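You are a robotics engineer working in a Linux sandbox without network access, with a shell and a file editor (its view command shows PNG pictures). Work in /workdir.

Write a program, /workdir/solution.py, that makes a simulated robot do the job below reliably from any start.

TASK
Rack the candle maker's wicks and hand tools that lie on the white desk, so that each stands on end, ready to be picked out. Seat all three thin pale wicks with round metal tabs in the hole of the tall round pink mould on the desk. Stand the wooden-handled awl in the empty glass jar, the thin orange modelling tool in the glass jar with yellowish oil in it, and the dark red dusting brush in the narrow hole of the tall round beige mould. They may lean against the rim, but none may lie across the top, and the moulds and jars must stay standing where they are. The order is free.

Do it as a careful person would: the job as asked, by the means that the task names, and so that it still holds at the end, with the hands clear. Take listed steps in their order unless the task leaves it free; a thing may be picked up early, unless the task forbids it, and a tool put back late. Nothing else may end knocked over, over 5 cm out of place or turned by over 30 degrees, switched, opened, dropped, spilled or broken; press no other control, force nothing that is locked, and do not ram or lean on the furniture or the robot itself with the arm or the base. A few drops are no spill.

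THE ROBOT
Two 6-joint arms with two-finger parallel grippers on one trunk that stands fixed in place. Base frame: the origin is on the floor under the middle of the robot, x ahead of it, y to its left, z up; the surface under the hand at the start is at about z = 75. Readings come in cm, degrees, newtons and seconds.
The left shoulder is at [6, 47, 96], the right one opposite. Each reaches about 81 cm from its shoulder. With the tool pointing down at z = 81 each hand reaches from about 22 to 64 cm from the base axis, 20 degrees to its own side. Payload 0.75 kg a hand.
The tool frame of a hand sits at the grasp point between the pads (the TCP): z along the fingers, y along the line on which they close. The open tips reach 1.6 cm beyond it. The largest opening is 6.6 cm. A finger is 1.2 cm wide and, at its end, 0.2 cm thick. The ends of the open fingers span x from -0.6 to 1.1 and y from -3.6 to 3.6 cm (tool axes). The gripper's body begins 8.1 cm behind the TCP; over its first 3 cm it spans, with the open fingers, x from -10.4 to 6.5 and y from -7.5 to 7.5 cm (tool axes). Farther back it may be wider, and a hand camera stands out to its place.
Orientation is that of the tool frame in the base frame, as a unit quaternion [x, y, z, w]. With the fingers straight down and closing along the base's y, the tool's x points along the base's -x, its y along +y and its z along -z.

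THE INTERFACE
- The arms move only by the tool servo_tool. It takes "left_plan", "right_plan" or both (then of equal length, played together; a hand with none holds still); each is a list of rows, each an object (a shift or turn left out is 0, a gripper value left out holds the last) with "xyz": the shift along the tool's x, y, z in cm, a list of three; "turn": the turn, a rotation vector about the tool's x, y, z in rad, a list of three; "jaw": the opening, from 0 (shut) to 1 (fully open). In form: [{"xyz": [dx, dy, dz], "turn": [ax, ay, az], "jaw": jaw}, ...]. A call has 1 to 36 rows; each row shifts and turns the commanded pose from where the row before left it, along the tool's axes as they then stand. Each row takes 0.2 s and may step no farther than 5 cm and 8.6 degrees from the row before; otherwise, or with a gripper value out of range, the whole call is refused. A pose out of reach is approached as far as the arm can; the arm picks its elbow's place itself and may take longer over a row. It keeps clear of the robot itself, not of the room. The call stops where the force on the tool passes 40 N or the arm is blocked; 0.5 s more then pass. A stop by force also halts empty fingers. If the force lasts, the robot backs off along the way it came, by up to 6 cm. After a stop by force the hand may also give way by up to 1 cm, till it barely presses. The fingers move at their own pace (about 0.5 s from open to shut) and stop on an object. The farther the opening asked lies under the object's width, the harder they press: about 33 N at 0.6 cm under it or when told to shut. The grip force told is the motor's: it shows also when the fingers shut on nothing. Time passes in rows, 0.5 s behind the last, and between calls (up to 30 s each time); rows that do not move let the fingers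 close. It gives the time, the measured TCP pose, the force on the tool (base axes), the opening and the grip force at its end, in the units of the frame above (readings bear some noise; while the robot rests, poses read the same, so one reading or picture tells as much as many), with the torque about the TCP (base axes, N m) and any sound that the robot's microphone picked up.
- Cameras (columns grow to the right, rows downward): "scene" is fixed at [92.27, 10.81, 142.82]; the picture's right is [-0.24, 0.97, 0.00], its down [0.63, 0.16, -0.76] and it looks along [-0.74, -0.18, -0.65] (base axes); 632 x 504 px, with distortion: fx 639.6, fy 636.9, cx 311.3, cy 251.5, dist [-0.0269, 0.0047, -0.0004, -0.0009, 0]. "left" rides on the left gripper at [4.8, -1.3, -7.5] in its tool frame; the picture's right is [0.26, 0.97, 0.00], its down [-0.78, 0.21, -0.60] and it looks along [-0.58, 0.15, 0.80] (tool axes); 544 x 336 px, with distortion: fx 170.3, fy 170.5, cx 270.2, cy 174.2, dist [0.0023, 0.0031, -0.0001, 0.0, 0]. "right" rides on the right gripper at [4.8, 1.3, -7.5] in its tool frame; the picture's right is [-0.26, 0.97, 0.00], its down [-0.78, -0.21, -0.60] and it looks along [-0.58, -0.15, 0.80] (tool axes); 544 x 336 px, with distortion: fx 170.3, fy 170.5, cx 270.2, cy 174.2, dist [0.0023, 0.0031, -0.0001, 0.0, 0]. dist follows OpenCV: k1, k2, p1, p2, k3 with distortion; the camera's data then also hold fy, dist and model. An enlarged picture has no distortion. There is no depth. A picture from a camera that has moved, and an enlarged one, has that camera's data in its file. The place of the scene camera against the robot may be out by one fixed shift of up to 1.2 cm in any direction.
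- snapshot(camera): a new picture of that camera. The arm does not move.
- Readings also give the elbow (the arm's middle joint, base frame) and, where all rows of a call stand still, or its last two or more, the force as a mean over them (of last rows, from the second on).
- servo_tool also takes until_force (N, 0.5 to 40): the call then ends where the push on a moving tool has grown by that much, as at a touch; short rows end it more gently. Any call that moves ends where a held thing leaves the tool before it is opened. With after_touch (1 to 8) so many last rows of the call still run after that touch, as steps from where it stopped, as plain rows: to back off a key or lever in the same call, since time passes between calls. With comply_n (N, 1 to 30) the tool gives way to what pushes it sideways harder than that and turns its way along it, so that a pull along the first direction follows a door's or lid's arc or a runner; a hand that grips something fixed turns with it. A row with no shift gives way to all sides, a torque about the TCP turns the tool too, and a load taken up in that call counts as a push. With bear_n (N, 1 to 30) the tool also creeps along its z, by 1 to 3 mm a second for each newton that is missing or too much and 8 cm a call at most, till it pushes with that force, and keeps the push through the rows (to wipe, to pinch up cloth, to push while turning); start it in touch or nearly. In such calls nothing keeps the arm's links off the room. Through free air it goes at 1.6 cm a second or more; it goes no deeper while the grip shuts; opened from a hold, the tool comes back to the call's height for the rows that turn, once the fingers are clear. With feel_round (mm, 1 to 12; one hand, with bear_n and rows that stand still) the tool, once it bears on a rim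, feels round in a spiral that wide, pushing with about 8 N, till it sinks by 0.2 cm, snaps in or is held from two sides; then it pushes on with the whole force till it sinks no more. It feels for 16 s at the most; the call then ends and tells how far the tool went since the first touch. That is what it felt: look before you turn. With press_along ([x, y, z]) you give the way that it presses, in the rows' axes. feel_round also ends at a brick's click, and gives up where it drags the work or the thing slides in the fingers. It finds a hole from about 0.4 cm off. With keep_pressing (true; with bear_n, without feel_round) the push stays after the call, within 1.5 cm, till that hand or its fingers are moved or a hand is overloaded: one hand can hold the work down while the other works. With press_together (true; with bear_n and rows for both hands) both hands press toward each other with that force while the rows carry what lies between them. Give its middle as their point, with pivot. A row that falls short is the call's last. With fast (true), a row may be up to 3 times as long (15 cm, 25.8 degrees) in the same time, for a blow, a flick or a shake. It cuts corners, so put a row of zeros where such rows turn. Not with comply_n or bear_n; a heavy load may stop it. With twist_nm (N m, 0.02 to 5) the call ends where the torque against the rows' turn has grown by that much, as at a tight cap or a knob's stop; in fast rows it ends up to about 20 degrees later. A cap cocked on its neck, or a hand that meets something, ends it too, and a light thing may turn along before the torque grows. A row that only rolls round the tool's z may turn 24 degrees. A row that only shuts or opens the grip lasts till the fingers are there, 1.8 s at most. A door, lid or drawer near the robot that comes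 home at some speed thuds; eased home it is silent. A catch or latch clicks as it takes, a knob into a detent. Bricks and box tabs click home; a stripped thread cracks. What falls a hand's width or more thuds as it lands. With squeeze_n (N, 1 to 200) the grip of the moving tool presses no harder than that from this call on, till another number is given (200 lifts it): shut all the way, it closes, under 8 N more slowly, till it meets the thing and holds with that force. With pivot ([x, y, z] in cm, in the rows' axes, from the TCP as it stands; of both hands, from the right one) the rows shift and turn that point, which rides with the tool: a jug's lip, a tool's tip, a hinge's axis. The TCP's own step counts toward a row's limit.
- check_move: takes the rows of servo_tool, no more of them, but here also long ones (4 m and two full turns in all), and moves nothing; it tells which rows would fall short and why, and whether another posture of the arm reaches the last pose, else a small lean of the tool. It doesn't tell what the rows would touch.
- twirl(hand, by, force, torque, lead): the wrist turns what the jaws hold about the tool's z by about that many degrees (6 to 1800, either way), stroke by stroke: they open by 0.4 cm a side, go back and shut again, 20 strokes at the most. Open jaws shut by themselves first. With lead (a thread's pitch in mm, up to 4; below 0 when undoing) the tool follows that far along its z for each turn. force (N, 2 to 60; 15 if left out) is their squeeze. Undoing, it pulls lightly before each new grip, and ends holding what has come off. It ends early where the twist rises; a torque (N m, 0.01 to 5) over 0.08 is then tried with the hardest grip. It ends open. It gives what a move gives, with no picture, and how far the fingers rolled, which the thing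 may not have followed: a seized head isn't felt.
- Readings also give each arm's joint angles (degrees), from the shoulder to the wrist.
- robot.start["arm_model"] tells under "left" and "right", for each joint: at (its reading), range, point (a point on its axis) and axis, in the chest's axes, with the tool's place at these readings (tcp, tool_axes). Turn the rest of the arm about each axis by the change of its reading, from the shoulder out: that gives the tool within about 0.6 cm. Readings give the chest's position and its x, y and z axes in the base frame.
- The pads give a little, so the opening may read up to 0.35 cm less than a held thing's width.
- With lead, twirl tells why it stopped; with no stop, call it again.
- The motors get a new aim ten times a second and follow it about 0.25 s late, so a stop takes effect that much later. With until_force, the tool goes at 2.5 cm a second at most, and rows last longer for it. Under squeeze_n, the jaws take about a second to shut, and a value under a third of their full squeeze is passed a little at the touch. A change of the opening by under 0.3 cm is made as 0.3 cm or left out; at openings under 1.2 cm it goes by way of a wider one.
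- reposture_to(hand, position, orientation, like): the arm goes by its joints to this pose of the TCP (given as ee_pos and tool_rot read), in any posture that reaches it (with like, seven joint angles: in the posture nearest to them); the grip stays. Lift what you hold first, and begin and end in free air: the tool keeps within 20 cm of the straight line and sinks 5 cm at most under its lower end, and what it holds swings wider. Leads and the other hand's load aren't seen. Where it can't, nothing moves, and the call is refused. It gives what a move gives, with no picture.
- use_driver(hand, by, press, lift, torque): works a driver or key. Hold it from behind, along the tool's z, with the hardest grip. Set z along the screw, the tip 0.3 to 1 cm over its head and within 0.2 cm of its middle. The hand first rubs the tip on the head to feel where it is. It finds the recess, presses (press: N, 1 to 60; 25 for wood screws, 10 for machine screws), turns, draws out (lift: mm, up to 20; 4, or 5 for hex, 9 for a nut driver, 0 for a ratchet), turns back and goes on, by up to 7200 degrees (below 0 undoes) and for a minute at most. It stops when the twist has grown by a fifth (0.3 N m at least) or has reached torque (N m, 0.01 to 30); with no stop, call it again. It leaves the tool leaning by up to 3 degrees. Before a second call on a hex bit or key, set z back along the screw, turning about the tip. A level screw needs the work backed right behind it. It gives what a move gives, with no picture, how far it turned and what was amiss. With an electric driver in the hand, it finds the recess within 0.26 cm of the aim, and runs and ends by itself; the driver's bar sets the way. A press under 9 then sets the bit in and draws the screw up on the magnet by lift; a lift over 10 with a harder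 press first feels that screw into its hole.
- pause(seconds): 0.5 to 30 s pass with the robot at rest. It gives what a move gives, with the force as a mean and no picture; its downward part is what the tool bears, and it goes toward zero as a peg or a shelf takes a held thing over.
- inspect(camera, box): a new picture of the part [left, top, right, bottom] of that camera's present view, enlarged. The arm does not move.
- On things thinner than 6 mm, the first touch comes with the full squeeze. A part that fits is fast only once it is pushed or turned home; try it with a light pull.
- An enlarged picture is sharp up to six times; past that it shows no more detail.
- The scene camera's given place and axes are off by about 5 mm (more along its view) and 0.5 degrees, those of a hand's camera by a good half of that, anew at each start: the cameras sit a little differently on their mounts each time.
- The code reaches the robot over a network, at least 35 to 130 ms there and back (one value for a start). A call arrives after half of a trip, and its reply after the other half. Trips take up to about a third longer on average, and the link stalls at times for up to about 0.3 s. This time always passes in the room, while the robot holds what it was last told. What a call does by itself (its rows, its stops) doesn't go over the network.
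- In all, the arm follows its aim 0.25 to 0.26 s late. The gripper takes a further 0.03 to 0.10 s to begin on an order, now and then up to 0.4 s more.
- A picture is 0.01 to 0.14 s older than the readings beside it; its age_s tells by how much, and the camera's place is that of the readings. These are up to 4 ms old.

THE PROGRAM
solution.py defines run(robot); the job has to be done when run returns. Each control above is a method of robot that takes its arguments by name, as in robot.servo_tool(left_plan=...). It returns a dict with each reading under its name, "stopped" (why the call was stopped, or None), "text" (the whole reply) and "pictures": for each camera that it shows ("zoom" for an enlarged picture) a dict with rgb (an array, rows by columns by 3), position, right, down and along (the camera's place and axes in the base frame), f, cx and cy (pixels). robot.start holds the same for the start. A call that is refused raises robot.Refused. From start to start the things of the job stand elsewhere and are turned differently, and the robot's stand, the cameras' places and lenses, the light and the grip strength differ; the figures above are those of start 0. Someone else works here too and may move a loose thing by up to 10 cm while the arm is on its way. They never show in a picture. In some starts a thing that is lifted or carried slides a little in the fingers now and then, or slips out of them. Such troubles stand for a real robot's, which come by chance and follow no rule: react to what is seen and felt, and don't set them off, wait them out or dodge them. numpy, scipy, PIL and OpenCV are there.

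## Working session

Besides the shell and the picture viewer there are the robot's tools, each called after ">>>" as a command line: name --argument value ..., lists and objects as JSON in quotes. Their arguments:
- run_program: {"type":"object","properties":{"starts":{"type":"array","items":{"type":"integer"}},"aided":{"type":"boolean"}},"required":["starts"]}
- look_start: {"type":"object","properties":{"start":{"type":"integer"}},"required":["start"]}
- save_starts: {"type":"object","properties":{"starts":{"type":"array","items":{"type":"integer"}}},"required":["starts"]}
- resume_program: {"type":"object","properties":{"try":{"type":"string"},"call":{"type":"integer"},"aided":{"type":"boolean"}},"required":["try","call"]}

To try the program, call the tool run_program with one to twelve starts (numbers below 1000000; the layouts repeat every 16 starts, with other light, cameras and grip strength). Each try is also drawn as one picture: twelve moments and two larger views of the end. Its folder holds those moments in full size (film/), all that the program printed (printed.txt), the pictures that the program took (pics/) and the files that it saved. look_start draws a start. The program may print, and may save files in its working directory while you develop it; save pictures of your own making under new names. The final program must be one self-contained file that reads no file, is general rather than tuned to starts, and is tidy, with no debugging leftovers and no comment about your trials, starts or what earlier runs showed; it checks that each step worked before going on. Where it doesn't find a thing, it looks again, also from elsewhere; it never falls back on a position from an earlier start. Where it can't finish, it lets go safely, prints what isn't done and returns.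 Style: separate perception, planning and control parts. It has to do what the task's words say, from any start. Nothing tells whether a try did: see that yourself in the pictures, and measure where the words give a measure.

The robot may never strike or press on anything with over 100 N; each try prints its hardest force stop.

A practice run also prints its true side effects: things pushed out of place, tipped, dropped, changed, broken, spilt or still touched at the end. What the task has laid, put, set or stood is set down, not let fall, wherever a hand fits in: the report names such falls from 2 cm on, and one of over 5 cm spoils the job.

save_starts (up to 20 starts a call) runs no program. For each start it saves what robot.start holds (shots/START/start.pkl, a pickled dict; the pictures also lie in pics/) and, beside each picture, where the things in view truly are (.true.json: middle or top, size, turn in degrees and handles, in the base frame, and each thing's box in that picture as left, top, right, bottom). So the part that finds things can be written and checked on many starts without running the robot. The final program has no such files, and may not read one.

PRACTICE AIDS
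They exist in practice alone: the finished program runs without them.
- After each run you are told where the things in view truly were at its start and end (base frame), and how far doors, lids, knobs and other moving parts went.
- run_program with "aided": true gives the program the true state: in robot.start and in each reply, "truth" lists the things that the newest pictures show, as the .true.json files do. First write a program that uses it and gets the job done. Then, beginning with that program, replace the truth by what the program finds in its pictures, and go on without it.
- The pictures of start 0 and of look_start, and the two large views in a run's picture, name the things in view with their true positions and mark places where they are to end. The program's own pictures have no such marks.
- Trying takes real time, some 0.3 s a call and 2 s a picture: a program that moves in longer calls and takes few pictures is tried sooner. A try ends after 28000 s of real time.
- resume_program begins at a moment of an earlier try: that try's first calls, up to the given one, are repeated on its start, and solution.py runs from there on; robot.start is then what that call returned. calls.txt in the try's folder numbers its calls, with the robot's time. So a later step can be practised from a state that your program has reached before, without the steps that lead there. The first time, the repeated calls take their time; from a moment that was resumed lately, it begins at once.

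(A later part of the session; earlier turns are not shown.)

```bash
cd /workdir; cat src/5_job.py; cat dev/debug.py
```

```text
# ======================================================================================
# The job
# ======================================================================================

ROUNDS, SEATING_TRIES = 22, 5
FAIR_COST = 8.0             # a rod whose grasp costs more waits for the others
LOOKOUTS = ((36, 36), (50, 22), (34, 12), (46, -2))     # for the left hand; the right one's are opposite


class Job:
    """Surveys the desk, racks one rod, checks it, and begins again."""

    def __init__(self, robot):
        self.arms = {hand: Arm(robot, hand) for hand in HANDS}
        self.eyes = Eyes(robot)
        self.desk = Desk()
        self.rests = {hand: plan_rest(arm.kin, self.eyes.scene.place) for hand, arm in self.arms.items()}
        self.held = None        # the rod that is being carried, in its hand's tool axes
        self.misses = 0         # picks that have failed in a row

    # Getting about

    def other(self, arm):
        return next(each for each in self.arms.values() if each is not arm)

    def go_to(self, arm, joints, held=None):
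        start = arm.commanded_joints()
        if np.abs(start - joints).max() > 0.5 * DEG:
            way = plan_transit(arm.kin, start, joints, arm.gap, self.desk, self.other(arm).body(), held)
            if way is None:
                raise Setback(f"the {arm.hand} arm has no free way")
            arm.travel(way)

    def rest(self, *arms, held=None):
        """Parks the arms; one that is hindered first draws up and toward its place."""
        for arm in arms:
            goal = self.rests[arm.hand]
            for _ in range(3):
                with contextlib.suppress(Setback):
                    self.go_to(arm, goal, held)
                    break
                for way in (UP, unit(level(arm.kin.forward(goal).pos - arm.pose.pos))):
                    with contextlib.suppress(Setback):
                        arm.shift(4 * way)

    @staticmethod
    @contextlib.contextmanager
    def trying(arm, joints):
        """Marks the posture as one to shun if the step fails."""
        try:
            yield
        except Setback as setback:
            if not isinstance(setback, Surprise):
                arm.kin.snags.append(joints)
            raise

    def watch(self, arm, target, eyes=(), **options):
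        """Points the hand's camera at the target."""
        joints = plan_viewpoint(arm.kin, target, self.desk, self.other(arm).body(), eyes, **options)
        if joints is None:
            raise Setback(f"the {arm.hand} hand finds no place to look from")
        with self.trying(arm, joints):
            arm.set_jaws(FULL_OPENING)
            self.go_to(arm, joints)

    def anchor(self, by):
        """Shifts all that is known, and the scene camera with it, to agree with the working hand."""
        self.desk.shift(by)
        self.eyes.scene.place = self.eyes.scene.place + by

    # Finding things

    def take_in(self, camera):
        """Adds what the camera shows to what has been seen in this survey, lined up by the holders."""
        plan = self.eyes.plan(camera)
        holders = find_holders(plan, self.desk)
        offsets = [self.desk.holders[kind].mouth - holders[kind].mouth for kind in filter(self.sees, holders)]
        off = np.median([each for each in offsets if np.linalg.norm(each) < 6] or [np.zeros(3)], 0)
        self.desk.holders.update({kind: holders[kind].shifted(off) for kind in holders if not self.sees(kind)})
        rods = find_rods(plan.but(place=plan.place + off), self.desk)
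        if camera != "scene":       # it places a rod less truly, so it has to see it better to count
            rods = clearest(self.desk.lying + [replace(rod, score=rod.score - 0.15) for rod in rods], self.desk, 3.5)
        self.desk.lying = rods

    def check_neighbours(self, arm):
        """Makes sure that the holders round the hand haven't been moved, as far as the scene camera sees them."""
        eye = self.eyes.scene.place
        for holder in self.desk.holders.values():
            near = holder.score and np.linalg.norm(level(holder.mouth - arm.pose.pos)) < 22
            if (near and all(sight_gap(each.body(), eye, holder.at(3)) > 6 for each in self.arms.values())
                    and not self.eyes.holder("scene", holder, [holder.mouth])):
                raise Surprise(f"the {holder.kind.name} is not where it was seen")

    def sees(self, holder_kind):
        return holder_kind in self.desk.holders and self.desk.holders[holder_kind].score > 0

    def survey(self, arms):
        """Looks at the desk anew: with the scene camera, and then, for as long as the caller asks
        for more, with the arms' cameras from over each part of it."""
        self.desk.lying = []
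        for holder in self.desk.holders.values():
            holder.score = 0.0
        self.take_in("scene")
        if len(self.desk.holders) == len(HOLDER_KINDS):
            yield
        for arm in arms:
            for x, y in LOOKOUTS:
                with contextlib.suppress(Setback):
                    self.watch(arm, np.array([x, y if arm.hand == "left" else -y, DESK_Z]), steepness=69)
                    self.take_in(arm.hand)
            self.rest(arm)
        yield

    def next_grasp(self):
        """The grasp for the next rod, or None, and whether a kind that was due went without one."""
        kins, best, passed_over = [arm.kin for arm in self.arms.values()], None, False
        for kind in self.desk.wanted():
            rods = [rod for rod in self.desk.lying if rod.kind is kind and self.sees(kind.holder)]
            grasp = None
            for grasp in filter(None, (plan_grasp(kins, rod, self.desk, self.eyes.scene.place) for rod in rods)):
                if grasp.cost < FAIR_COST:
                    return grasp, passed_over
                if not best or grasp.cost < best.cost:
                    best = grasp
            passed_over |= not grasp
        return best, passed_over

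    def choose(self):
        """The grasp for the next rod, or None. If a rod is amiss, or after several misses, every
        camera has its say first."""
        grasp = None
        for _ in self.survey(self.arms.values()):
            grasp, passed_over = self.next_grasp()
            if not passed_over and self.misses < 3:
                break
        return grasp

    def recount(self, kind, most):
        """Looks how many of the kind, so many at most, stand in its holder: from more sides, if they
        are fewer than expected."""
        holder, known = self.desk.holders[kind.holder], self.desk.mates(kind)
        arm = self.arms["left" if holder.mouth[1] > 0 else "right"]
        top = holder.at(kind.length - 1) + 0.25 * kind.length * np.array([EX, -EX, EY, -EY])
        views, eyes = [], []
        for look in range(5):
            if look:
                self.watch(arm, holder.mouth, eyes, steepness=48)
            view = self.eyes.holder(arm.hand if look else "scene", holder, top)
            if look or view:
                eyes.append(arm.eye if look else view.place)
            views += [view] if view else []
            if len(views) > 1:
                found = find_standing(views, kind, holder, known, most)
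                if len(found) >= len(known) or look == 4:
                    self.desk.racked = [rod for rod in self.desk.racked if rod.kind is not kind]
                    self.desk.racked += [rod.shifted(-holder.mouth) for rod in found]
                    break
        self.rest(arm)

    # Picking up and putting back

    def hover(self, arm, grasp):
        """Brings the open hand over the rod, and gives the rod as the hand's camera shows it."""
        rod = grasp.rod
        self.go_to(arm, grasp.joints)
        arm.set_jaws(FULL_OPENING)
        for _ in range(3):
            before, rod = rod, self.eyes.lying(arm.hand, rod, 4.0)
            if not rod:
                self.desk.blanks.append(before.middle)
                break
            off = level(rod.middle - before.middle)
            self.anchor(off)
            if np.linalg.norm(off) > 2.0 + 0.5 * self.misses:
                break
            arm.move(grasp_pose(rod, grasp.style).shifted(hover_offset(rod, grasp.style)))
            if np.linalg.norm(off) < 1.0:
                if self.misses < 2:
                    self.check_neighbours(arm)
                return rod
        raise (Setback if self.misses > 1 else Surprise)(f"the {grasp.rod.kind.name} is not where it was seen")

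    def pick(self, arm, grasp):
        """Pinches the rod. Gives the pose in which it was taken."""
        rod = self.hover(arm, grasp)
        kind, pose = rod.kind, grasp_pose(rod, grasp.style)
        arm.set_jaws(kind.opening)
        try:
            arm.move(pose.shifted(2.2 * UP))
            arm.settle(pose.pos + 2.0 * UP, within=0.25, tries=1)
            near = self.eyes.lying(arm.hand, rod, 1.2)
            if not near:
                raise Setback(f"the {kind.name} is not seen under the fingers")
            along = unit(level(rod.axis))       # from so near, its ends may be out of sight
            rod = near.shifted(along * (along @ (rod.middle - near.middle)))
            pose = grasp_pose(rod, grasp.style)
            arm.shift(pose.pos + 0.9 * UP - arm.pose.pos, step=0.6)
            if not arm.feel_down(pose.pos, 1.8):
                raise Setback("the fingers did not meet the desk")
            taken = arm.pose
            held = rod.shifted((taken.pos[2] - pose.pos[2]) * UP).in_tool(taken)
            arm.set_jaws(0.0, wait=1)
            if not arm.holding:
                raise Setback(f"the jaws missed the {kind.name}")
        except Setback:
            with contextlib.suppress(Setback):
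                arm.set_jaws(kind.opening)
            arm.shift(HOVER * UP)
            raise
        self.held = Rod(kind, held.foot * [1, 0, 1], unit(held.axis * [1, 0, 1]))
        self.desk.lying.remove(min(self.desk.lying, key=lambda lying: np.linalg.norm(lying.middle - rod.middle)))
        return taken

    def put_back(self, arm, taken):
        """Lays the held rod down where it was taken."""
        over = arm.kin.inverse(taken.shifted(LIFT * UP), 1)
        try:
            self.go_to(arm, over, self.held)
        except Setback:
            arm.reposture(over)
        with contextlib.suppress(Setback):      # if it meets something early, it rests on that
            arm.move(taken.shifted(2.0 * UP))
            arm.feel_down(taken.pos + 0.2 * UP, 0.0)
        arm.set_jaws(self.held.kind.opening, wait=1)
        self.held = None
        arm.shift(HOVER * UP)

    # Standing it in its holder

    def measure(self, arm, wary, rough):
        """Finds the held rod against its holder, from as many sides as it takes. If wary, it breaks
        off when the scene camera loses sight of the holder, which may have been moved."""
        kind, helper = self.held.kind, self.other(arm)
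        if not arm.holding:
            raise Surprise(f"the {kind.name} has left the fingers")
        holder, expected = self.desk.holders[kind.holder], self.held.in_base(arm.pose)
        by_tab = kind.tab and not rough
        rod, sightings, eyes = expected, [], []
        for look in range(4):
            if look > (0 if rough else 1):
                self.watch(helper, holder.mouth, eyes, axis=expected.axis)
            points = [rod.foot] if by_tab else [rod.foot, rod.at(kind.body[1] - 2)]
            view = self.eyes.holder(helper.hand if look else "scene", holder, points)
            if wary and not look and not view:
                raise Setback(f"the {holder.kind.name} is no longer seen in its place")
            if by_tab:
                sighting = view and sight_tab(view, rod)
            else:
                sighting = view and sight_rod(view.without(self.desk.standing()), rod,
                                              3.0 if rough else 1.2, 0.05 if look else 0.01)
            if look or sighting:
                eyes.append(helper.eye if look else view.place)
            if not sighting:
                continue
            for others in [sightings] + [[each] for each in sightings]:     # a wrong one may be left out
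                fused, doubt = fuse([*others, sighting], expected)
                if others and doubt < (1.0 if rough else kind.play):
                    off = level(expected.at(kind.grips[0]) - fused.at(kind.grips[0]))
                    self.anchor(off)
                    self.held = fused.shifted(off).in_tool(arm.pose)
                    return
                rod = fused if np.isfinite(doubt) else rod
            sightings.append(sighting)
        raise Setback(f"the {kind.name} can't be made out over the {holder.kind.name}")

    def present(self, arm, plan, foot):
        """Brings the held rod upright as planned, with its foot at that place from the holder's mouth."""
        target = self.desk.holders[self.held.kind.holder].mouth + foot
        pose = arm.pose
        change = turn_between(pose.rot @ self.held.axis, plan.axis)
        arm.shift(target - change @ pose.rot @ self.held.foot - pose.pos, change @ arm.command.rot, step=0.7)
        arm.settle(target, self.held.foot)

    def seat(self, arm, wary):
        """Stands the held rod in its holder and lets go."""
        kind = self.held.kind
        holder = self.desk.holders[kind.holder]
        plan = plan_seating(arm.kin, self.held, self.desk, self.eyes.scene.place)
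        if not plan:
            raise Setback(f"the {arm.hand} hand finds no way to the {holder.kind.name}")

        def foot():
            return self.held.in_base(arm.pose).foot - holder.mouth

        with self.trying(arm, plan.joints):
            self.go_to(arm, plan.joints, self.held)
            if wary:
                self.check_neighbours(arm)
            self.measure(arm, wary, rough=True)
            if self.held.in_base(arm.pose).axis @ plan.axis < np.cos(10 * DEG):
                raise Surprise(f"the {kind.name} has turned in the fingers")
            self.present(arm, plan, plan.gate)
            try:
                for _ in range(3):
                    self.present(arm, plan, plan.entry)
                    self.measure(arm, wary, rough=False)
                    if np.linalg.norm(level(foot() - plan.entry)) < 0.25 * holder.kind.hole:
                        break
                else:
                    raise Setback(f"the {kind.name} does not come to rest over the hole")
                self.rest(self.other(arm))
                arm.settle(holder.mouth + plan.entry, self.held.foot)
                arm.feel_down(holder.mouth + plan.seat, 0.0, self.held.foot, step=0.5)
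                if foot()[2] > plan.seat[2] + 1.3:
                    raise Setback(f"the {kind.name} caught on its way in")
            except Setback:
                arm.shift((plan.gate[2] - foot()[2]) * UP, step=1.0)
                raise
        self.desk.racked.append(self.held.in_base(arm.pose).shifted(-holder.mouth))
        self.held = None
        arm.set_jaws(kind.release, wait=2)
        arm.shift(BACK_OFF * plan.away, step=1.0)

    def rack(self, grasp):
        """Takes a rod to its holder. If it won't go in, it is laid down again."""
        arm, kind = self.arms[grasp.hand], grasp.rod.kind
        helper, racked = self.other(arm), len(self.desk.mates(kind))
        self.misses += 1
        with self.trying(arm, grasp.joints):
            taken = self.pick(arm, grasp)
        self.misses, wary = 0, True
        for attempt in range(SEATING_TRIES + 2):
            try:
                if not attempt:
                    arm.shift(LIFT * UP + max(30 - taken.pos[0], 0) * EX)
                else:
                    self.rest(helper)
                    self.rest(arm, held=self.held)
                    before = self.desk.holders[kind.holder].mouth
                    any(self.sees(kind.holder) for _ in self.survey([helper]))
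                    wary = np.linalg.norm(self.desk.holders[kind.holder].mouth - before) > 0.5
                if attempt < SEATING_TRIES and self.sees(kind.holder):
                    self.seat(arm, wary)
                else:
                    arm.kin.snags.append(grasp.joints)
                    self.put_back(arm, taken)
            except Setback as setback:
                print(f"Trying again: {setback}")
                self.held = self.held if arm.holding else None
            if not self.held:
                break
        self.rest(helper, arm)
        self.recount(kind, racked + 1)

    # The whole

    def confirm(self):
        """Looks anew at all that stands in the holders."""
        for _ in self.survey(self.arms.values()):
            if all(map(self.sees, HOLDER_KINDS)):
                break
        for kind in ROD_KINDS:
            if kind.holder in self.desk.holders:
                self.recount(kind, kind.count - sum(rod.kind is kind for rod in self.desk.lying))

    def run(self):
        confirmed = False
        for _ in range(ROUNDS):
            self.rest(*self.arms.values())
            try:
                grasp = self.desk.wanted() and self.choose()
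                if grasp:
                    confirmed = False
                    self.rack(grasp)
                elif confirmed:
                    break
                else:
                    self.confirm()
                    confirmed = True
            except Setback as setback:
                print(f"Trying again: {setback}")
        self.rest(*self.arms.values())
        for kind in self.desk.wanted():
            print(f"Not done: {self.desk.missing(kind)} {kind.name} not seen standing in the {kind.holder.name}.")
        if not self.desk.wanted():
            print("All wicks and tools stand in their holders.")


def run(robot):
    Job(robot).run()

# ---- development wrapper
import pickle,traceback,time as _time
np.set_printoptions(precision=2,suppress=True,linewidth=200)
NAMES={'tabbed wick':WICK,'wooden awl':AWL,'orange modelling tool':MODELLING_TOOL,'dusting brush':BRUSH}
class Rec:
    def __init__(s,robot): s.r=robot;s.start=robot.start;s.Refused=robot.Refused;s.aided='truth' in robot.start;s.n=0;s.c=0;s.t=0;s.log=[];s.fits=[]
    def __getattr__(s,name):
        def call(**k):
            s.c+=1;r=getattr(s.r,name)(**k)
            if 'time_s' in r: s.t=r['time_s']
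            for p in (r.get('pictures') or {}).values():
                if k.get('camera') in GAIN: p['rgb']=np.clip(np.asarray(p['rgb'],np.float32)*GAIN[k['camera']],0,255)
            if r.get('pictures'): s.n+=1
            if name=='reposture_to': L('REPOSTURE')
            if r.get('stopped'): print('STOP c%d'%s.c,r['stopped'][15:].replace('the force on the tool passed its limit','').replace('(the readings are from after the stop)',''))
            if any('out of reach' in a for a in r): L('OUTOFREACH',name,[(a,r[a]) for a in r if 'out of reach' in a])
            if name=='check_move' and any('fall short' in a for a in r): L('CHECK',r['text'][:400])
            return r
        return call
R=None
GAIN={}
def L(*a): print('%4.0f c%d'%(R.t,R.c),*a,flush=True)
def draw_rod(im,v,r,c=(0,0,255)):
    s=np.linspace(0,r.kind.length,40);side=unit(np.cross(r.axis,r.foot-v.place));Q=r.kind.radius(s)[:,None]+(0.15 if r.kind.tab else 0)
    P=v.project(np.r_[r.at(s)+Q*side,(r.at(s)-Q*side)[::-1]]);cv2.polylines(im,[np.int32(P*16)],True,c,1,cv2.LINE_AA,4)
    P=v.project(arc(r.foot[None],side[None],np.cross(side,r.axis)[None],r.kind.tab or .1,np.arange(0,360,20))[0]);cv2.polylines(im,[np.int32(P*16)],True,(0,200,0),1,cv2.LINE_AA,4)
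def draw_holder(im,v,h,c=(0,0,255)):
    for r,z in((h.kind.hole,0),(h.kind.radius,0),(h.kind.radius,h.kind.height)):
        for p in v.project(h.mouth-z*UP+r*heading(np.arange(0,360,10)*DEG)): cv2.circle(im,tuple(np.int32(p*16)),12,c,-1,cv2.LINE_AA,4)
def plain(x): return ('rod',x.kind.name,x.foot,x.axis) if isinstance(x,Rod) else ('holder',x.kind.name,x.mouth) if isinstance(x,Holder) else [plain(y) for y in x] if isinstance(x,(list,tuple)) else x
def save(tag,v,rods=(),holders=(),text='',args=()):
    im=np.ascontiguousarray(np.clip(v.rgb,0,255).astype(np.uint8))
    for r in rods: draw_rod(im,v,r)
    for h in holders: draw_holder(im,v,h)
    cv2.putText(im,'c%d %s %s'%(R.c,tag,text),(4,22),0,0.7,(255,0,0),2)
    R.log.append(dict(tag=tag,c=R.c,n=getattr(v,'n',R.n),place=v.place,matrix=v.matrix,tint=v.tint,args=plain(args),jpg=cv2.imencode('.jpg',im[...,::-1],[1,80])[1]))
def wrap(owner,name):
    def deco(f):
        g=globals()[name] if owner is None else getattr(owner,name)
        h=lambda *a,**k:f(g,*a,**k)
        globals().__setitem__(name,h) if owner is None else setattr(owner,name,h)
    return deco
def truth(kind,near):
    T=R.snapshot(camera='scene')['truth']
    nm={PINK_MOULD:'tall pink tulip mould',BEIGE_MOULD:'tall rosebud mould'}.get(kind.holder,'empty candle jar')
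    h=min([np.array(o['centre']) for o in T if o['name']==nm],key=lambda c:np.linalg.norm(c-near),default=near);h=np.r_[h[:2],75+kind.holder.height]
    return h,[(np.array(o['centre'])-h,o['tilt'],o['foot_top_z'][0]) for o in T if NAMES.get(o['name']) is kind and o['centre'][2]>77]
@wrap(Eyes,'_part')
def _(g,*a): v=g(*a);v.n=R.n;return v
@wrap(Eyes,'look')
def _(g,*a): R.v=g(*a);return R.v
@wrap(Eyes,'plan')
def _(g,*a): n=R.n;R.v=g(*a);R.v.n=(n+1,R.n);return R.v
@wrap(None,'fit_lying')
def _(g,*a): R.fit=g(*a);return R.fit
@wrap(None,'best_fit')
def _(g,*a,**k): f=g(*a,**k);R.fits=R.fits[-1:]+[f];return f
@wrap(Eyes,'lying')
def _(g,s,hand,rod,reach):
    try: return g(s,hand,rod,reach)
    finally: f=R.fit;save('close',R.v,[f],text='%.2f'%f.score,args=(rod,reach));L('  close %.2f'%f.score,(f.middle-rod.middle)[:2],'%.1f'%np.degrees(np.cross(rod.axis,f.axis)[2]))
@wrap(None,'sight_holder')
def _(g,v,h,reach,step):
    f=g(v,h,reach,step);R.seen=f
    if len(reach)==3: save('wide',pin(v,f,h),[],[h],'%.2f'%f.score,(h,))
    return f
@wrap(Eyes,'holder')
def _(g,s,cam,h,pts):
    p=g(s,cam,h,pts);f=R.seen;d=unit(f.mouth-R.v.place)
    R.pin='%s %.2f %.1f r%.0f'%(cam[0],f.score,np.linalg.norm(np.cross(d,f.mouth-h.mouth)),np.degrees(f.axis@unit(np.cross(d,UP))));R.h=h
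    save('pin' if p else 'nopin',pin(R.v,f,h),[],[h],R.pin,(h,cam))
    if not p: L('  NOPIN',R.pin)
    elif len(pts)==1 and pts[0] is h.mouth: L('    nb',h.kind.name,R.pin)
    return p
@wrap(None,'sight_tab')
def _(g,v,rod):
    x=g(v,rod);f=R.fits[-1];save('tab',v,[f],[R.h],'%.2f pin %s'%(f.score,R.pin),(rod,));L('    tab %.2f'%f.score,f.foot-rod.foot,'pin',R.pin);return x
@wrap(None,'fit_held')
def _(g,v,rod,reach):
    f=g(v,rod,reach);save('held',v,[f],[R.h],'%.2f pin %s'%(f.score,R.pin),(rod,reach));L('    held %.2f'%f.score,f.foot-rod.foot,'pin',R.pin);return f
@wrap(None,'fuse')
def _(g,*a): R.fused=g(*a);return R.fused
@wrap(None,'find_standing')
def _(g,views,kind,h,most,cap):
    F=g(views,kind,h,most,cap)
    for v in views: save('stand',v,F,[h],' '.join('%.2f'%f.score for f in F),(h,most))
    L('  standing %d/%d views %d'%(len(F),len(most),len(views)),*['%.2f %s t%.0f'%(f.score,(f.at(kind.length/2)-h.mouth).round(1),np.degrees(np.arccos(f.axis[2]))) for f in F])
    if R.aided: L('      true',*['%s t%s f%s'%t for t in truth(kind,h.mouth)[1]])
    return F
@wrap(Job,'measure')
def _(g,s,arm,wary,rough):
    g(s,arm,wary,rough);k=s.held.kind;h=s.desk.holders[k.holder];rod=s.held.in_base(arm.pose);o=''
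    if R.aided:
        m,T=truth(k,h.mouth);c=rod.at(k.length/2)-h.mouth
        if T: t=min(T,key=lambda t:np.linalg.norm(t[0]-c));o='ERR %s true tilt %s anchor %s'%(c-t[0],t[1] if k.tab else '',(h.mouth-m)[:2].round(1))
    L('  measured','rough' if rough else 'fine',rod.foot-h.mouth,'doubt %.2f mis %.1f tilt %.1f'%(R.fused[1],R.fused[0].score,np.degrees(np.arccos(rod.axis[2]))),o)
@wrap(Job,'take_in')
def _(g,s,cam):
    g(s,cam);d=s.desk;save('plan',R.v,d.lying+d.standing(),d.holders.values(),cam)
    L('survey',cam,*['%s %.2f %s'%(k.name[0],h.score,h.mouth[:2].round(1)) for k,h in d.holders.items()],'|',*['%s %.2f %s'%(r.kind.name[0],r.score,r.middle[:2].round()) for r in d.lying])
@wrap(Job,'rack')
def _(g,s,x): L('RACK',x.rod.kind.name,x.rod.middle,'%.1f'%x.cost,x.hand,x.style,(x.joints/DEG).round());g(s,x)
@wrap(None,'plan_seating')
def _(g,*a,**k):
    p=g(*a,**k)
    if p and not k: L('  seating %.1f'%p.cost,(p.joints/DEG).round(),p.seat,'away',p.away)
    return p
@wrap(None,'plan_transit')
def _(g,kin,start,goal,opening,desk,other,held=None):
    J=g(kin,start,goal,opening,desk,other,held)
    if J is None: print('NOWAY c%d'%R.c,kin.hand,(start/DEG).round(),(goal/DEG).round(),bool(held));R.log.append(dict(tag='noway',c=R.c,args=(kin.hand,start,goal,opening,plain(list(desk.holders.values())),plain(desk.lying),plain(desk.racked),other,held and plain(held))));return J
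    P=kin.forward(J);b=kin.body(P,J,opening);room=clearance(b,desk);ap=balls_apart(b,other);hr=9
    if held:
        stem=held.at(np.linspace(0,held.kind.length,8));hr=clearance((P.pos[:,None]+stem@np.swapaxes(P.rot,1,2),np.full(8,0.6)),desk).min()
    if room.min()<0.5 or ap<2 or hr<0.8: L('  TIGHT',kin.hand,'%.1f %.1f %.1f apart %.1f held %.1f'%(room[0],room.min(),room[-1],ap,hr))
    return J
@wrap(Arm,'feel_down')
def _(g,s,target,beyond,point=np.zeros(3),step=0.25):
    m=g(s,target,beyond,point,step);L('  feel',m,s.pose.pos+s.pose.rot@point-target);return m
@wrap(Arm,'set_jaws')
def _(g,s,o,wait=0):
    b=s.gap;g(s,o,wait)
    if wait: L('  jaws',b,'->',s.gap)
def run(robot):
    global R
    R=Rec(robot);t=_time.process_time()
    with open('out.txt','w') as f, contextlib.redirect_stdout(f):
        try: Job(R).run()
        except Exception: print('CRASH',traceback.format_exc())
        L('end; cpu %.0f'%(_time.process_time()-t))
    pickle.dump(R.log,open('log.pkl','wb'))
    print(''.join(l[:110] for l in open('out.txt') if l[0].isalpha())[-700:])
```

```bash
cd /workdir; cat src/2_perception.py | head -330
```

```text
# ======================================================================================
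# Perception
# ======================================================================================

PLAN_DETAIL = 14.0          # pixels per cm in a plan of the desk
SURE_ROD, SURE_HOLDER = 0.45, 0.72          # the least scores of things that count as seen
CLEAR_ROD = 0.7             # the same for a lying rod of a kind that was thought to be racked
DESK_SPOTS = combinations(np.arange(*WORK_X, 1.5), np.arange(*WORK_Y, 1.5), (DESK_Z,)).T


def ramp(value, zero, one):
    return np.clip((value - zero) / (one - zero), 0, 1)


def blurred(layer, sigma):
    return cv2.GaussianBlur(layer, (0, 0), sigma) if sigma else layer


class View:
    """A picture, the pinhole camera that took it, and the layers that things are sought in.

    Tint is the logarithm of the white desk's colour. Where the picture shows nothing, it is black."""

    def __init__(self, rgb, place, matrix, tint):
        self.rgb, self.place, self.matrix, self.tint = rgb, place, matrix, tint
        self.blur = 0.0
        self.free = np.ones(rgb.shape[:2], np.float32)      # 0 where the picture is accounted for
        self._layers = {}

    @classmethod
    def of(cls, picture, tint=None):
        lens = np.array([[picture["f"], 0, picture["cx"]], [0, picture["f"], picture["cy"]], [0, 0, 1]])
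        axes = np.array([picture["right"], picture["down"], picture["along"]])
        view = cls(np.asarray(picture["rgb"], np.float32), np.array(picture["position"], float), lens @ axes, tint)
        if tint is None:
            colours = np.log(view.sample(view.rgb, DESK_SPOTS[None])[0] + 8)
            whiteness = colours.min(1)
            view.tint = np.median(colours[whiteness > np.sort(whiteness)[-20] - 0.4], 0)
        return view

    def but(self, **changes):
        """The same picture with another camera, blur or mask."""
        view = copy.copy(self)
        vars(view).update(changes)
        return view

    def without(self, rods):
        """The same picture with the rods masked, so that they are not taken for others."""
        free = self.free.copy()
        for rod in rods:
            side = (rod.kind.thickness / 2 + 0.15) * unit(np.cross(rod.axis, rod.foot - self.place))
            head = rod.head + 0.5 * rod.axis
            corners = np.array([rod.foot - side, rod.foot + side, head + side, head - side])
            cv2.fillConvexPoly(free, np.int32(self.project(corners).round()), 0.0)
        return self.but(free=free)

    @property
    def size(self):
        return np.array(self.rgb.shape[1::-1])

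    def project(self, points):
        rays = (points - self.place).reshape(-1, 3) @ self.matrix.T
        return (rays[:, :2] / np.maximum(rays[:, 2:], 0.5)).reshape(*points.shape[:-1], 2)

    def cast(self, pixels, z):
        """Where the rays through the pixels reach the height z."""
        rays = np.insert(np.asarray(pixels, float), 2, 1, axis=-1) @ np.linalg.inv(self.matrix).T
        return self.place + rays * (z - self.place[2]) / rays[..., 2:]

    def sample(self, layer, points):
        pixels = self.project(points).astype(np.float32).reshape(len(points), -1, 2)
        return cv2.remap(layer, pixels, None, cv2.INTER_LINEAR).reshape(points.shape[:-1] + layer.shape[2:])

    def layer(self, make, *arguments):
        """What make draws from this picture, blurred; each is worked out once."""
        sharp, soft = ((make, arguments, blur) for blur in (0.0, self.blur))
        if sharp not in self._layers:
            self._layers[sharp] = make(self.but(blur=0.0), *arguments).astype(np.float32)
        if soft not in self._layers:
            self._layers[soft] = blurred(self._layers[sharp], self.blur)
        return self._layers[soft]

    def outline(self, lines):
        """How well edges run along the pieces of lines given by their points: 1 at best, 0 by chance."""
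        across, down = np.moveaxis(unit(np.diff(self.project(lines), axis=-2)), -1, 0)
        edge = self.sample(self.layer(edges), (lines[..., 1:, :] + lines[..., :-1, :]) / 2)
        return edge[..., 0] * (down ** 2 - across ** 2) - 2 * edge[..., 1] * across * down


def tones(view):
    """Brightness, redness and yellowness against the desk, as logarithms."""
    red, green, blue = np.moveaxis(np.log(blurred(view.rgb, 0.7) + 8) - view.tint, -1, 0)
    bright = np.maximum(red, green)
    return np.dstack([bright - np.percentile(bright[::4, ::4], 92), red - green, green - blue])


def edges(view):
    """Edges as vectors up to 1 long, at twice the angle of their normal, so that their sign drops out."""
    weighted = view.layer(tones) * np.float32([1.0, 1.0, 1.5])
    dx, dy = (cv2.Sobel(weighted, -1, *order, scale=1 / 8) for order in ((1, 0), (0, 1)))
    xx, yy, xy = (blurred(product.sum(2), 0.8) for product in (dx * dx, dy * dy, dx * dy))
    return np.dstack([xx - yy, 2 * xy]) / (np.sqrt(xx + yy) * (np.sqrt(xx + yy) + 0.015) + 1e-9)[..., None]


def shown(view):
    """0 on the black robot and where there is no picture."""
    bright, red, _ = np.moveaxis(view.layer(tones), -1, 0)
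    return ramp(bright + 2 * np.maximum(red - 0.15, 0), -1.1, -0.8)


def burnt(view):
    """Where the picture is so bright that its red is at the end of its range."""
    return blurred(view.rgb[..., 0], 0.7) > 248


def redness(view, colour):
    """A thing that is burnt out may be redder than it shows, and so nearer to the colour."""
    red = view.layer(tones)[..., 1]
    return np.where(burnt(view), np.clip(colour[0], red, 1.8 * red), red)


def likeness(view, colour):
    """1 where the picture has the colour. A pale one differs so little from the desk that it is given
    a gentle slope, on which only the contrast to the surroundings counts."""
    bright, red, yellow = np.moveaxis(view.layer(tones), -1, 0)
    strength = np.dot(colour, colour)
    if strength < 0.05:
        return 4 * np.exp(-5 * np.sqrt((red - colour[0]) ** 2 + (yellow - colour[1]) ** 2
                                       + (0.2 * np.minimum(bright + 0.4, 0)) ** 2))
    red = redness(view, colour)
    along = (red * colour[0] + yellow * colour[1]) / strength
    aside = np.abs(red * colour[1] - yellow * colour[0]) / strength
    return ramp(along, 0.5, 0.75) * ramp(along, 1.55, 1.3) * ramp(aside, 0.3, 0.15)


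def greyness(view, colour):
    """0 on a holder of that red colour, in light or shade, and 1 on a grey or pale thing before it."""
    return ramp(redness(view, colour) / colour[0], 0.7, 0.15)


def plan_view(tiles, low, high):
    """Joins pictures from one place into the view of a camera there that looks straight down at the
    part of the desk between the corners low and high."""
    place = tiles[0].place
    f = PLAN_DETAIL * (place[2] - DESK_Z)
    row, column = PLAN_DETAIL * (place[:2] - low)
    matrix = np.array([[f, 0, column], [0, f, row], [0, 0, 1]]) @ np.array([EY, EX, -UP])
    size = tuple(int(n) for n in PLAN_DETAIL * np.subtract(high, low)[::-1])
    total = 0
    for tile in tiles:
        across, down = (np.clip(np.minimum(np.arange(n), np.arange(n)[::-1]) - 3, 0, 40) for n in tile.size)
        weight = np.outer(down, across).astype(np.float32)
        total = total + cv2.warpPerspective(np.dstack([tile.rgb * weight[..., None], weight]),
                                            matrix @ np.linalg.inv(tile.matrix), size)
    return View(total[..., :3] / np.maximum(total[..., 3:], 1e-3), place, matrix, tiles[0].tint)


def arc(middle, first, second, radius, degrees):
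    """Points round a batch of middles, from the direction first toward second."""
    angle = np.asarray(degrees)[:, None] * DEG
    return middle[:, None] + radius * (np.cos(angle) * first[:, None] + np.sin(angle) * second[:, None])


def rod_scores(view, rods, sunk=0.0):
    """How well each of a batch of rods shows in the view, but for a length that is sunk in a holder.

    Its body must stand out by its colour and stop at its ends, and the rest must show its outline."""
    kind = rods.kind
    side = np.cross(rods.axis, unit(rods.foot - view.place))
    side, sine = unit(side), max(np.linalg.norm(side, axis=-1).mean(), 0.4)

    def beside(distances, offsets):
        return rods.at(distances)[:, None] + np.asarray(offsets)[..., None] * side[:, None, None]

    start, end = max(kind.body[0], sunk), kind.body[1]
    near_ends = np.r_[start + 0.2, start + 0.5, end - 0.5, end - 0.2]
    past_ends = np.r_[start, start, end, end] + np.r_[-0.2, -0.6, 0.6, 0.2] / sine ** 2     # seen end-on, they bulge
    distances = np.r_[near_ends, past_ends, np.linspace(start + 1, end - 1, 11)]
    radius = kind.radius(np.clip(distances, start, end))
    strip = beside(distances, [-radius - 0.2, radius + 0.2, 0 * radius, -radius / 2, radius / 2])
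    colour = view.sample(view.layer(likeness, kind.colour), strip)
    free = view.sample(view.free, strip[:, 2])
    contrast = free * np.tanh(1.5 * np.maximum(colour[:, 2:].mean(1) - colour[:, :2].max(1), 0))
    if kind.tab:
        # An edge may pass through the pale colour, but only a stem differs from both sides alike.
        left, right, inside = np.moveaxis(view.sample(view.layer(tones), strip[:, :3]) * [0.15, 1, 1], 1, 0)
        contrast *= ramp(np.sum(unit(inside - left) * unit(inside - right), -1), -0.2, 0.3)
        across = view.sample(view.layer(tones), beside(np.zeros(1), kind.tab * np.c_[[-0.65, 0.65, -1.6, 1.6]]))
        rest = view.outline(arc(rods.foot, side, np.cross(side, rods.axis), kind.tab, np.arange(0, 361, 30)))
        rest = rest.mean(1) + 0.5 * np.tanh(4 * np.linalg.norm(across[:, :2] - across[:, 2:], axis=-1).min((1, 2)))
    else:
        bare = np.linspace(*((end, kind.length - 0.3) if end < kind.length else (0.5, start)), 8)
        rest = view.outline(beside(bare, np.outer([-1, 1], kind.radius(bare)))).mean((1, 2))
    covered = 1 - free * view.sample(view.layer(shown), strip[:, 2])
    body = np.maximum(contrast, 0.3 * covered)[:, 8:].mean(1)
    ends = (contrast[:, :4] * free[:, 4:8] - contrast[:, 4:8]).mean(1)
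    return body * (0.85 if sunk else 0.7 + 0.3 * rest) + 0.25 * ends


def tab_scores(view, rods):
    """How well each of a batch of upright rods shows its tab, as a grey disc before its red holder."""
    kind = rods.kind
    side = unit(np.cross(rods.axis, rods.foot - view.place))

    def grey(share):
        ring = arc(rods.foot, side, np.cross(side, rods.axis), share * kind.tab, np.arange(0, 360, 15))
        return view.sample(view.layer(greyness, kind.holder.colour), ring).mean(1)

    return grey(0.4) * grey(0.8) * (1 - grey(1.25))


def holder_scores(view, holders):
    """How well each of a batch of holders shows in the view, by its outline and its mouth or content."""
    kind, mouth = holders.kind, holders.mouth
    left = unit(np.cross(holders.axis, mouth - view.place))
    far = np.cross(left, holders.axis)
    all_round = np.arange(0, 361, 20)

    def ring(radius, degrees=all_round, middle=mouth):
        return arc(middle, far, left, radius, degrees)

    drops = np.linspace(0.5, 0.8 * kind.height, 6)[:, None] * holders.axis[..., None, None, :]
    flanks = view.outline(ring(kind.radius, (-95, 95))[:, :, None] - drops).mean((1, 2))
    if kind.glass:
        rim = np.mean([view.outline(ring(1.015 * radius)) for radius in (kind.hole, kind.radius)], (0, 2))
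        inside = np.hstack([ring(1.5, all_round[1::3], mouth - drop * holders.axis) for drop in (4.2, 5.5)])
        oily = np.median(view.sample(view.layer(tones), inside)[..., 2], 1) > 0.08
        return rim + 0.3 * flanks - 0.4 * (oily != (kind is OIL_JAR))
    hole = 0
    for width in (0.15, 0.35, 0.6):
        inner, outer = (view.sample(view.layer(tones), ring(kind.hole + by, all_round[1:]))[..., 0]
                        for by in (-width, width))
        hole += np.tanh((outer - inner) / 0.3).mean(1) / 3
    face = ring(0.75 * kind.radius, all_round[1:])
    face = np.minimum(view.sample(view.layer(likeness, kind.colour), face), 1).mean(1)
    return face * (0.9 * hole + 0.2 * flanks)


def best_fit(view, scores, vary, reach, step, rounds=3):
    """The thing that shows best among vary(offsets), on a grid of offsets and then on finer ones.

    Where the picture leaves it open, small offsets are preferred."""
    reach, step, best = np.array(reach, float), np.array(step, float), np.zeros(len(reach))
    pull = 0.02 / reach ** 2
    for _ in range(rounds):
        grid = best + combinations(*(np.arange(-n, n + 1) for n in np.round(reach / step))).T * step
        parts = np.array_split(grid, len(grid) // 2000 + 1)
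        values = np.concatenate([scores(view, vary(*part.T[..., None])) for part in parts])
        index = np.argmax(values - grid ** 2 @ pull)
        best, reach, step = grid[index], step, step / 3
    return replace(vary(*best[:, None]), score=values[index])


def fit_lying(view, rod, reach, swing=9 * DEG):
    """The lying rod as the view shows it, within reach (along and across) of where it is thought to be."""
    along = unit(level(rod.axis))
    across = np.cross(UP, along)
    fine = 1.0 if rod.kind.tab else 2.0

    def vary(ahead, aside, angle):
        return lying_rod(rod.kind, rod.middle + ahead * along + aside * across, along + angle * across)

    return best_fit(view, rod_scores, vary, (*reach, swing), (0.45, 0.12 * fine, 1.5 * DEG * fine))


def fit_holder(view, holder, reach):
    return best_fit(view, holder_scores, lambda x, y: holder.shifted(x * EX + y * EY), (reach, reach), (0.15, 0.15))


def peaks(layer, spacing, most):
    """Rows and columns of the highest local maxima."""
    tops = np.argwhere((layer > 0) & (layer >= cv2.dilate(layer, np.ones((spacing, spacing), np.uint8))))
    return tops[np.argsort(-layer[tuple(tops.T)])[:most]]


def on_desk(points):
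    return np.all((points[..., :2] > (WORK_X[0], WORK_Y[0])) & (points[..., :2] < (WORK_X[1], WORK_Y[1])), -1)


def seek_holders(plan, kind, known):
    """Likely places of a holder of that shape in a plan of the desk: the known ones, and where
    edges form a ring as wide as its mouth."""
    scale = (plan.place[2] - DESK_Z) / (plan.place[2] - DESK_Z - kind.height) * PLAN_DETAIL
    radius = scale * ((kind.hole + kind.radius) / 2 if kind.glass else kind.hole)
    down, across = np.indices((2 * int(radius) + 17,) * 2) - (int(radius) + 8)
    distance = np.hypot(across, down) + 1e-6
    ring = np.exp(-((distance - radius) / 3) ** 2) / distance ** 2
    edge = plan.layer(edges)
    votes = (cv2.filter2D(edge[..., 0], -1, ring * (across ** 2 - down ** 2))
             + cv2.filter2D(edge[..., 1], -1, ring * 2 * across * down))
    mouths = plan.cast(peaks(votes, 15, 80)[:, ::-1], DESK_Z + kind.height)
    mouths = mouths[on_desk(mouths)]
    if len(mouths):
        mouths = mouths[np.argsort(-holder_scores(plan.but(blur=1.5), Holder(kind, mouths)))[:8]]
    return [fit_holder(plan, Holder(kind, mouth), 0.6) for mouth in [*known, *mouths]]


def find_holders(plan, desk):
    """The holders in a plan of the desk. One that is still where it was is taken on less evidence."""
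    found = {}
    for kind in HOLDER_KINDS:
        known = [desk.holders[kind].mouth] if kind in desk.holders else []
        best = SURE_HOLDER
        for holder in seek_holders(plan, kind, known):
            score = holder.score + sum(0.2 * (np.linalg.norm(holder.mouth - mouth) < 1) for mouth in known)
            free = all(np.linalg.norm(holder.mouth - other.mouth) > 5.5
                       for other in found.values() if other.kind is not kind)
            if score > best and free:
                found[kind], best = holder, score
    return found


def tab_shade(view, rod):
    """From -1 to 1, how much darker than the desk round it the foot of a lying rod is."""
    side = np.cross(UP, rod.axis)[None]
    tab = arc(rod.foot[None], side, UP[None], 0.6 * rod.kind.tab, np.arange(0, 360, 30))
    round_it = arc(rod.foot[None], side, -rod.axis[None], 3 * rod.kind.tab, np.arange(-30, 211, 20))
    tab, round_it = (view.sample(view.layer(tones), points)[..., 0] for points in (tab, round_it))
    return np.tanh((np.percentile(round_it, 35) - tab.mean()) / 0.15)


def desk_share(view, rod):
    """How much of what is beside a lying rod looks like the white desk."""
    aside = (rod.kind.thickness / 2 + 0.8) * np.cross(UP, rod.axis)
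    spots = rod.at(np.linspace(0, rod.kind.length, 12)) + np.array([[aside], [-aside]])
    bright, red, yellow = view.sample(view.layer(tones), spots).T
    return np.mean((bright > -0.6) & (np.hypot(red, yellow) < 0.13))


def seek_rods(plan, kind):
```

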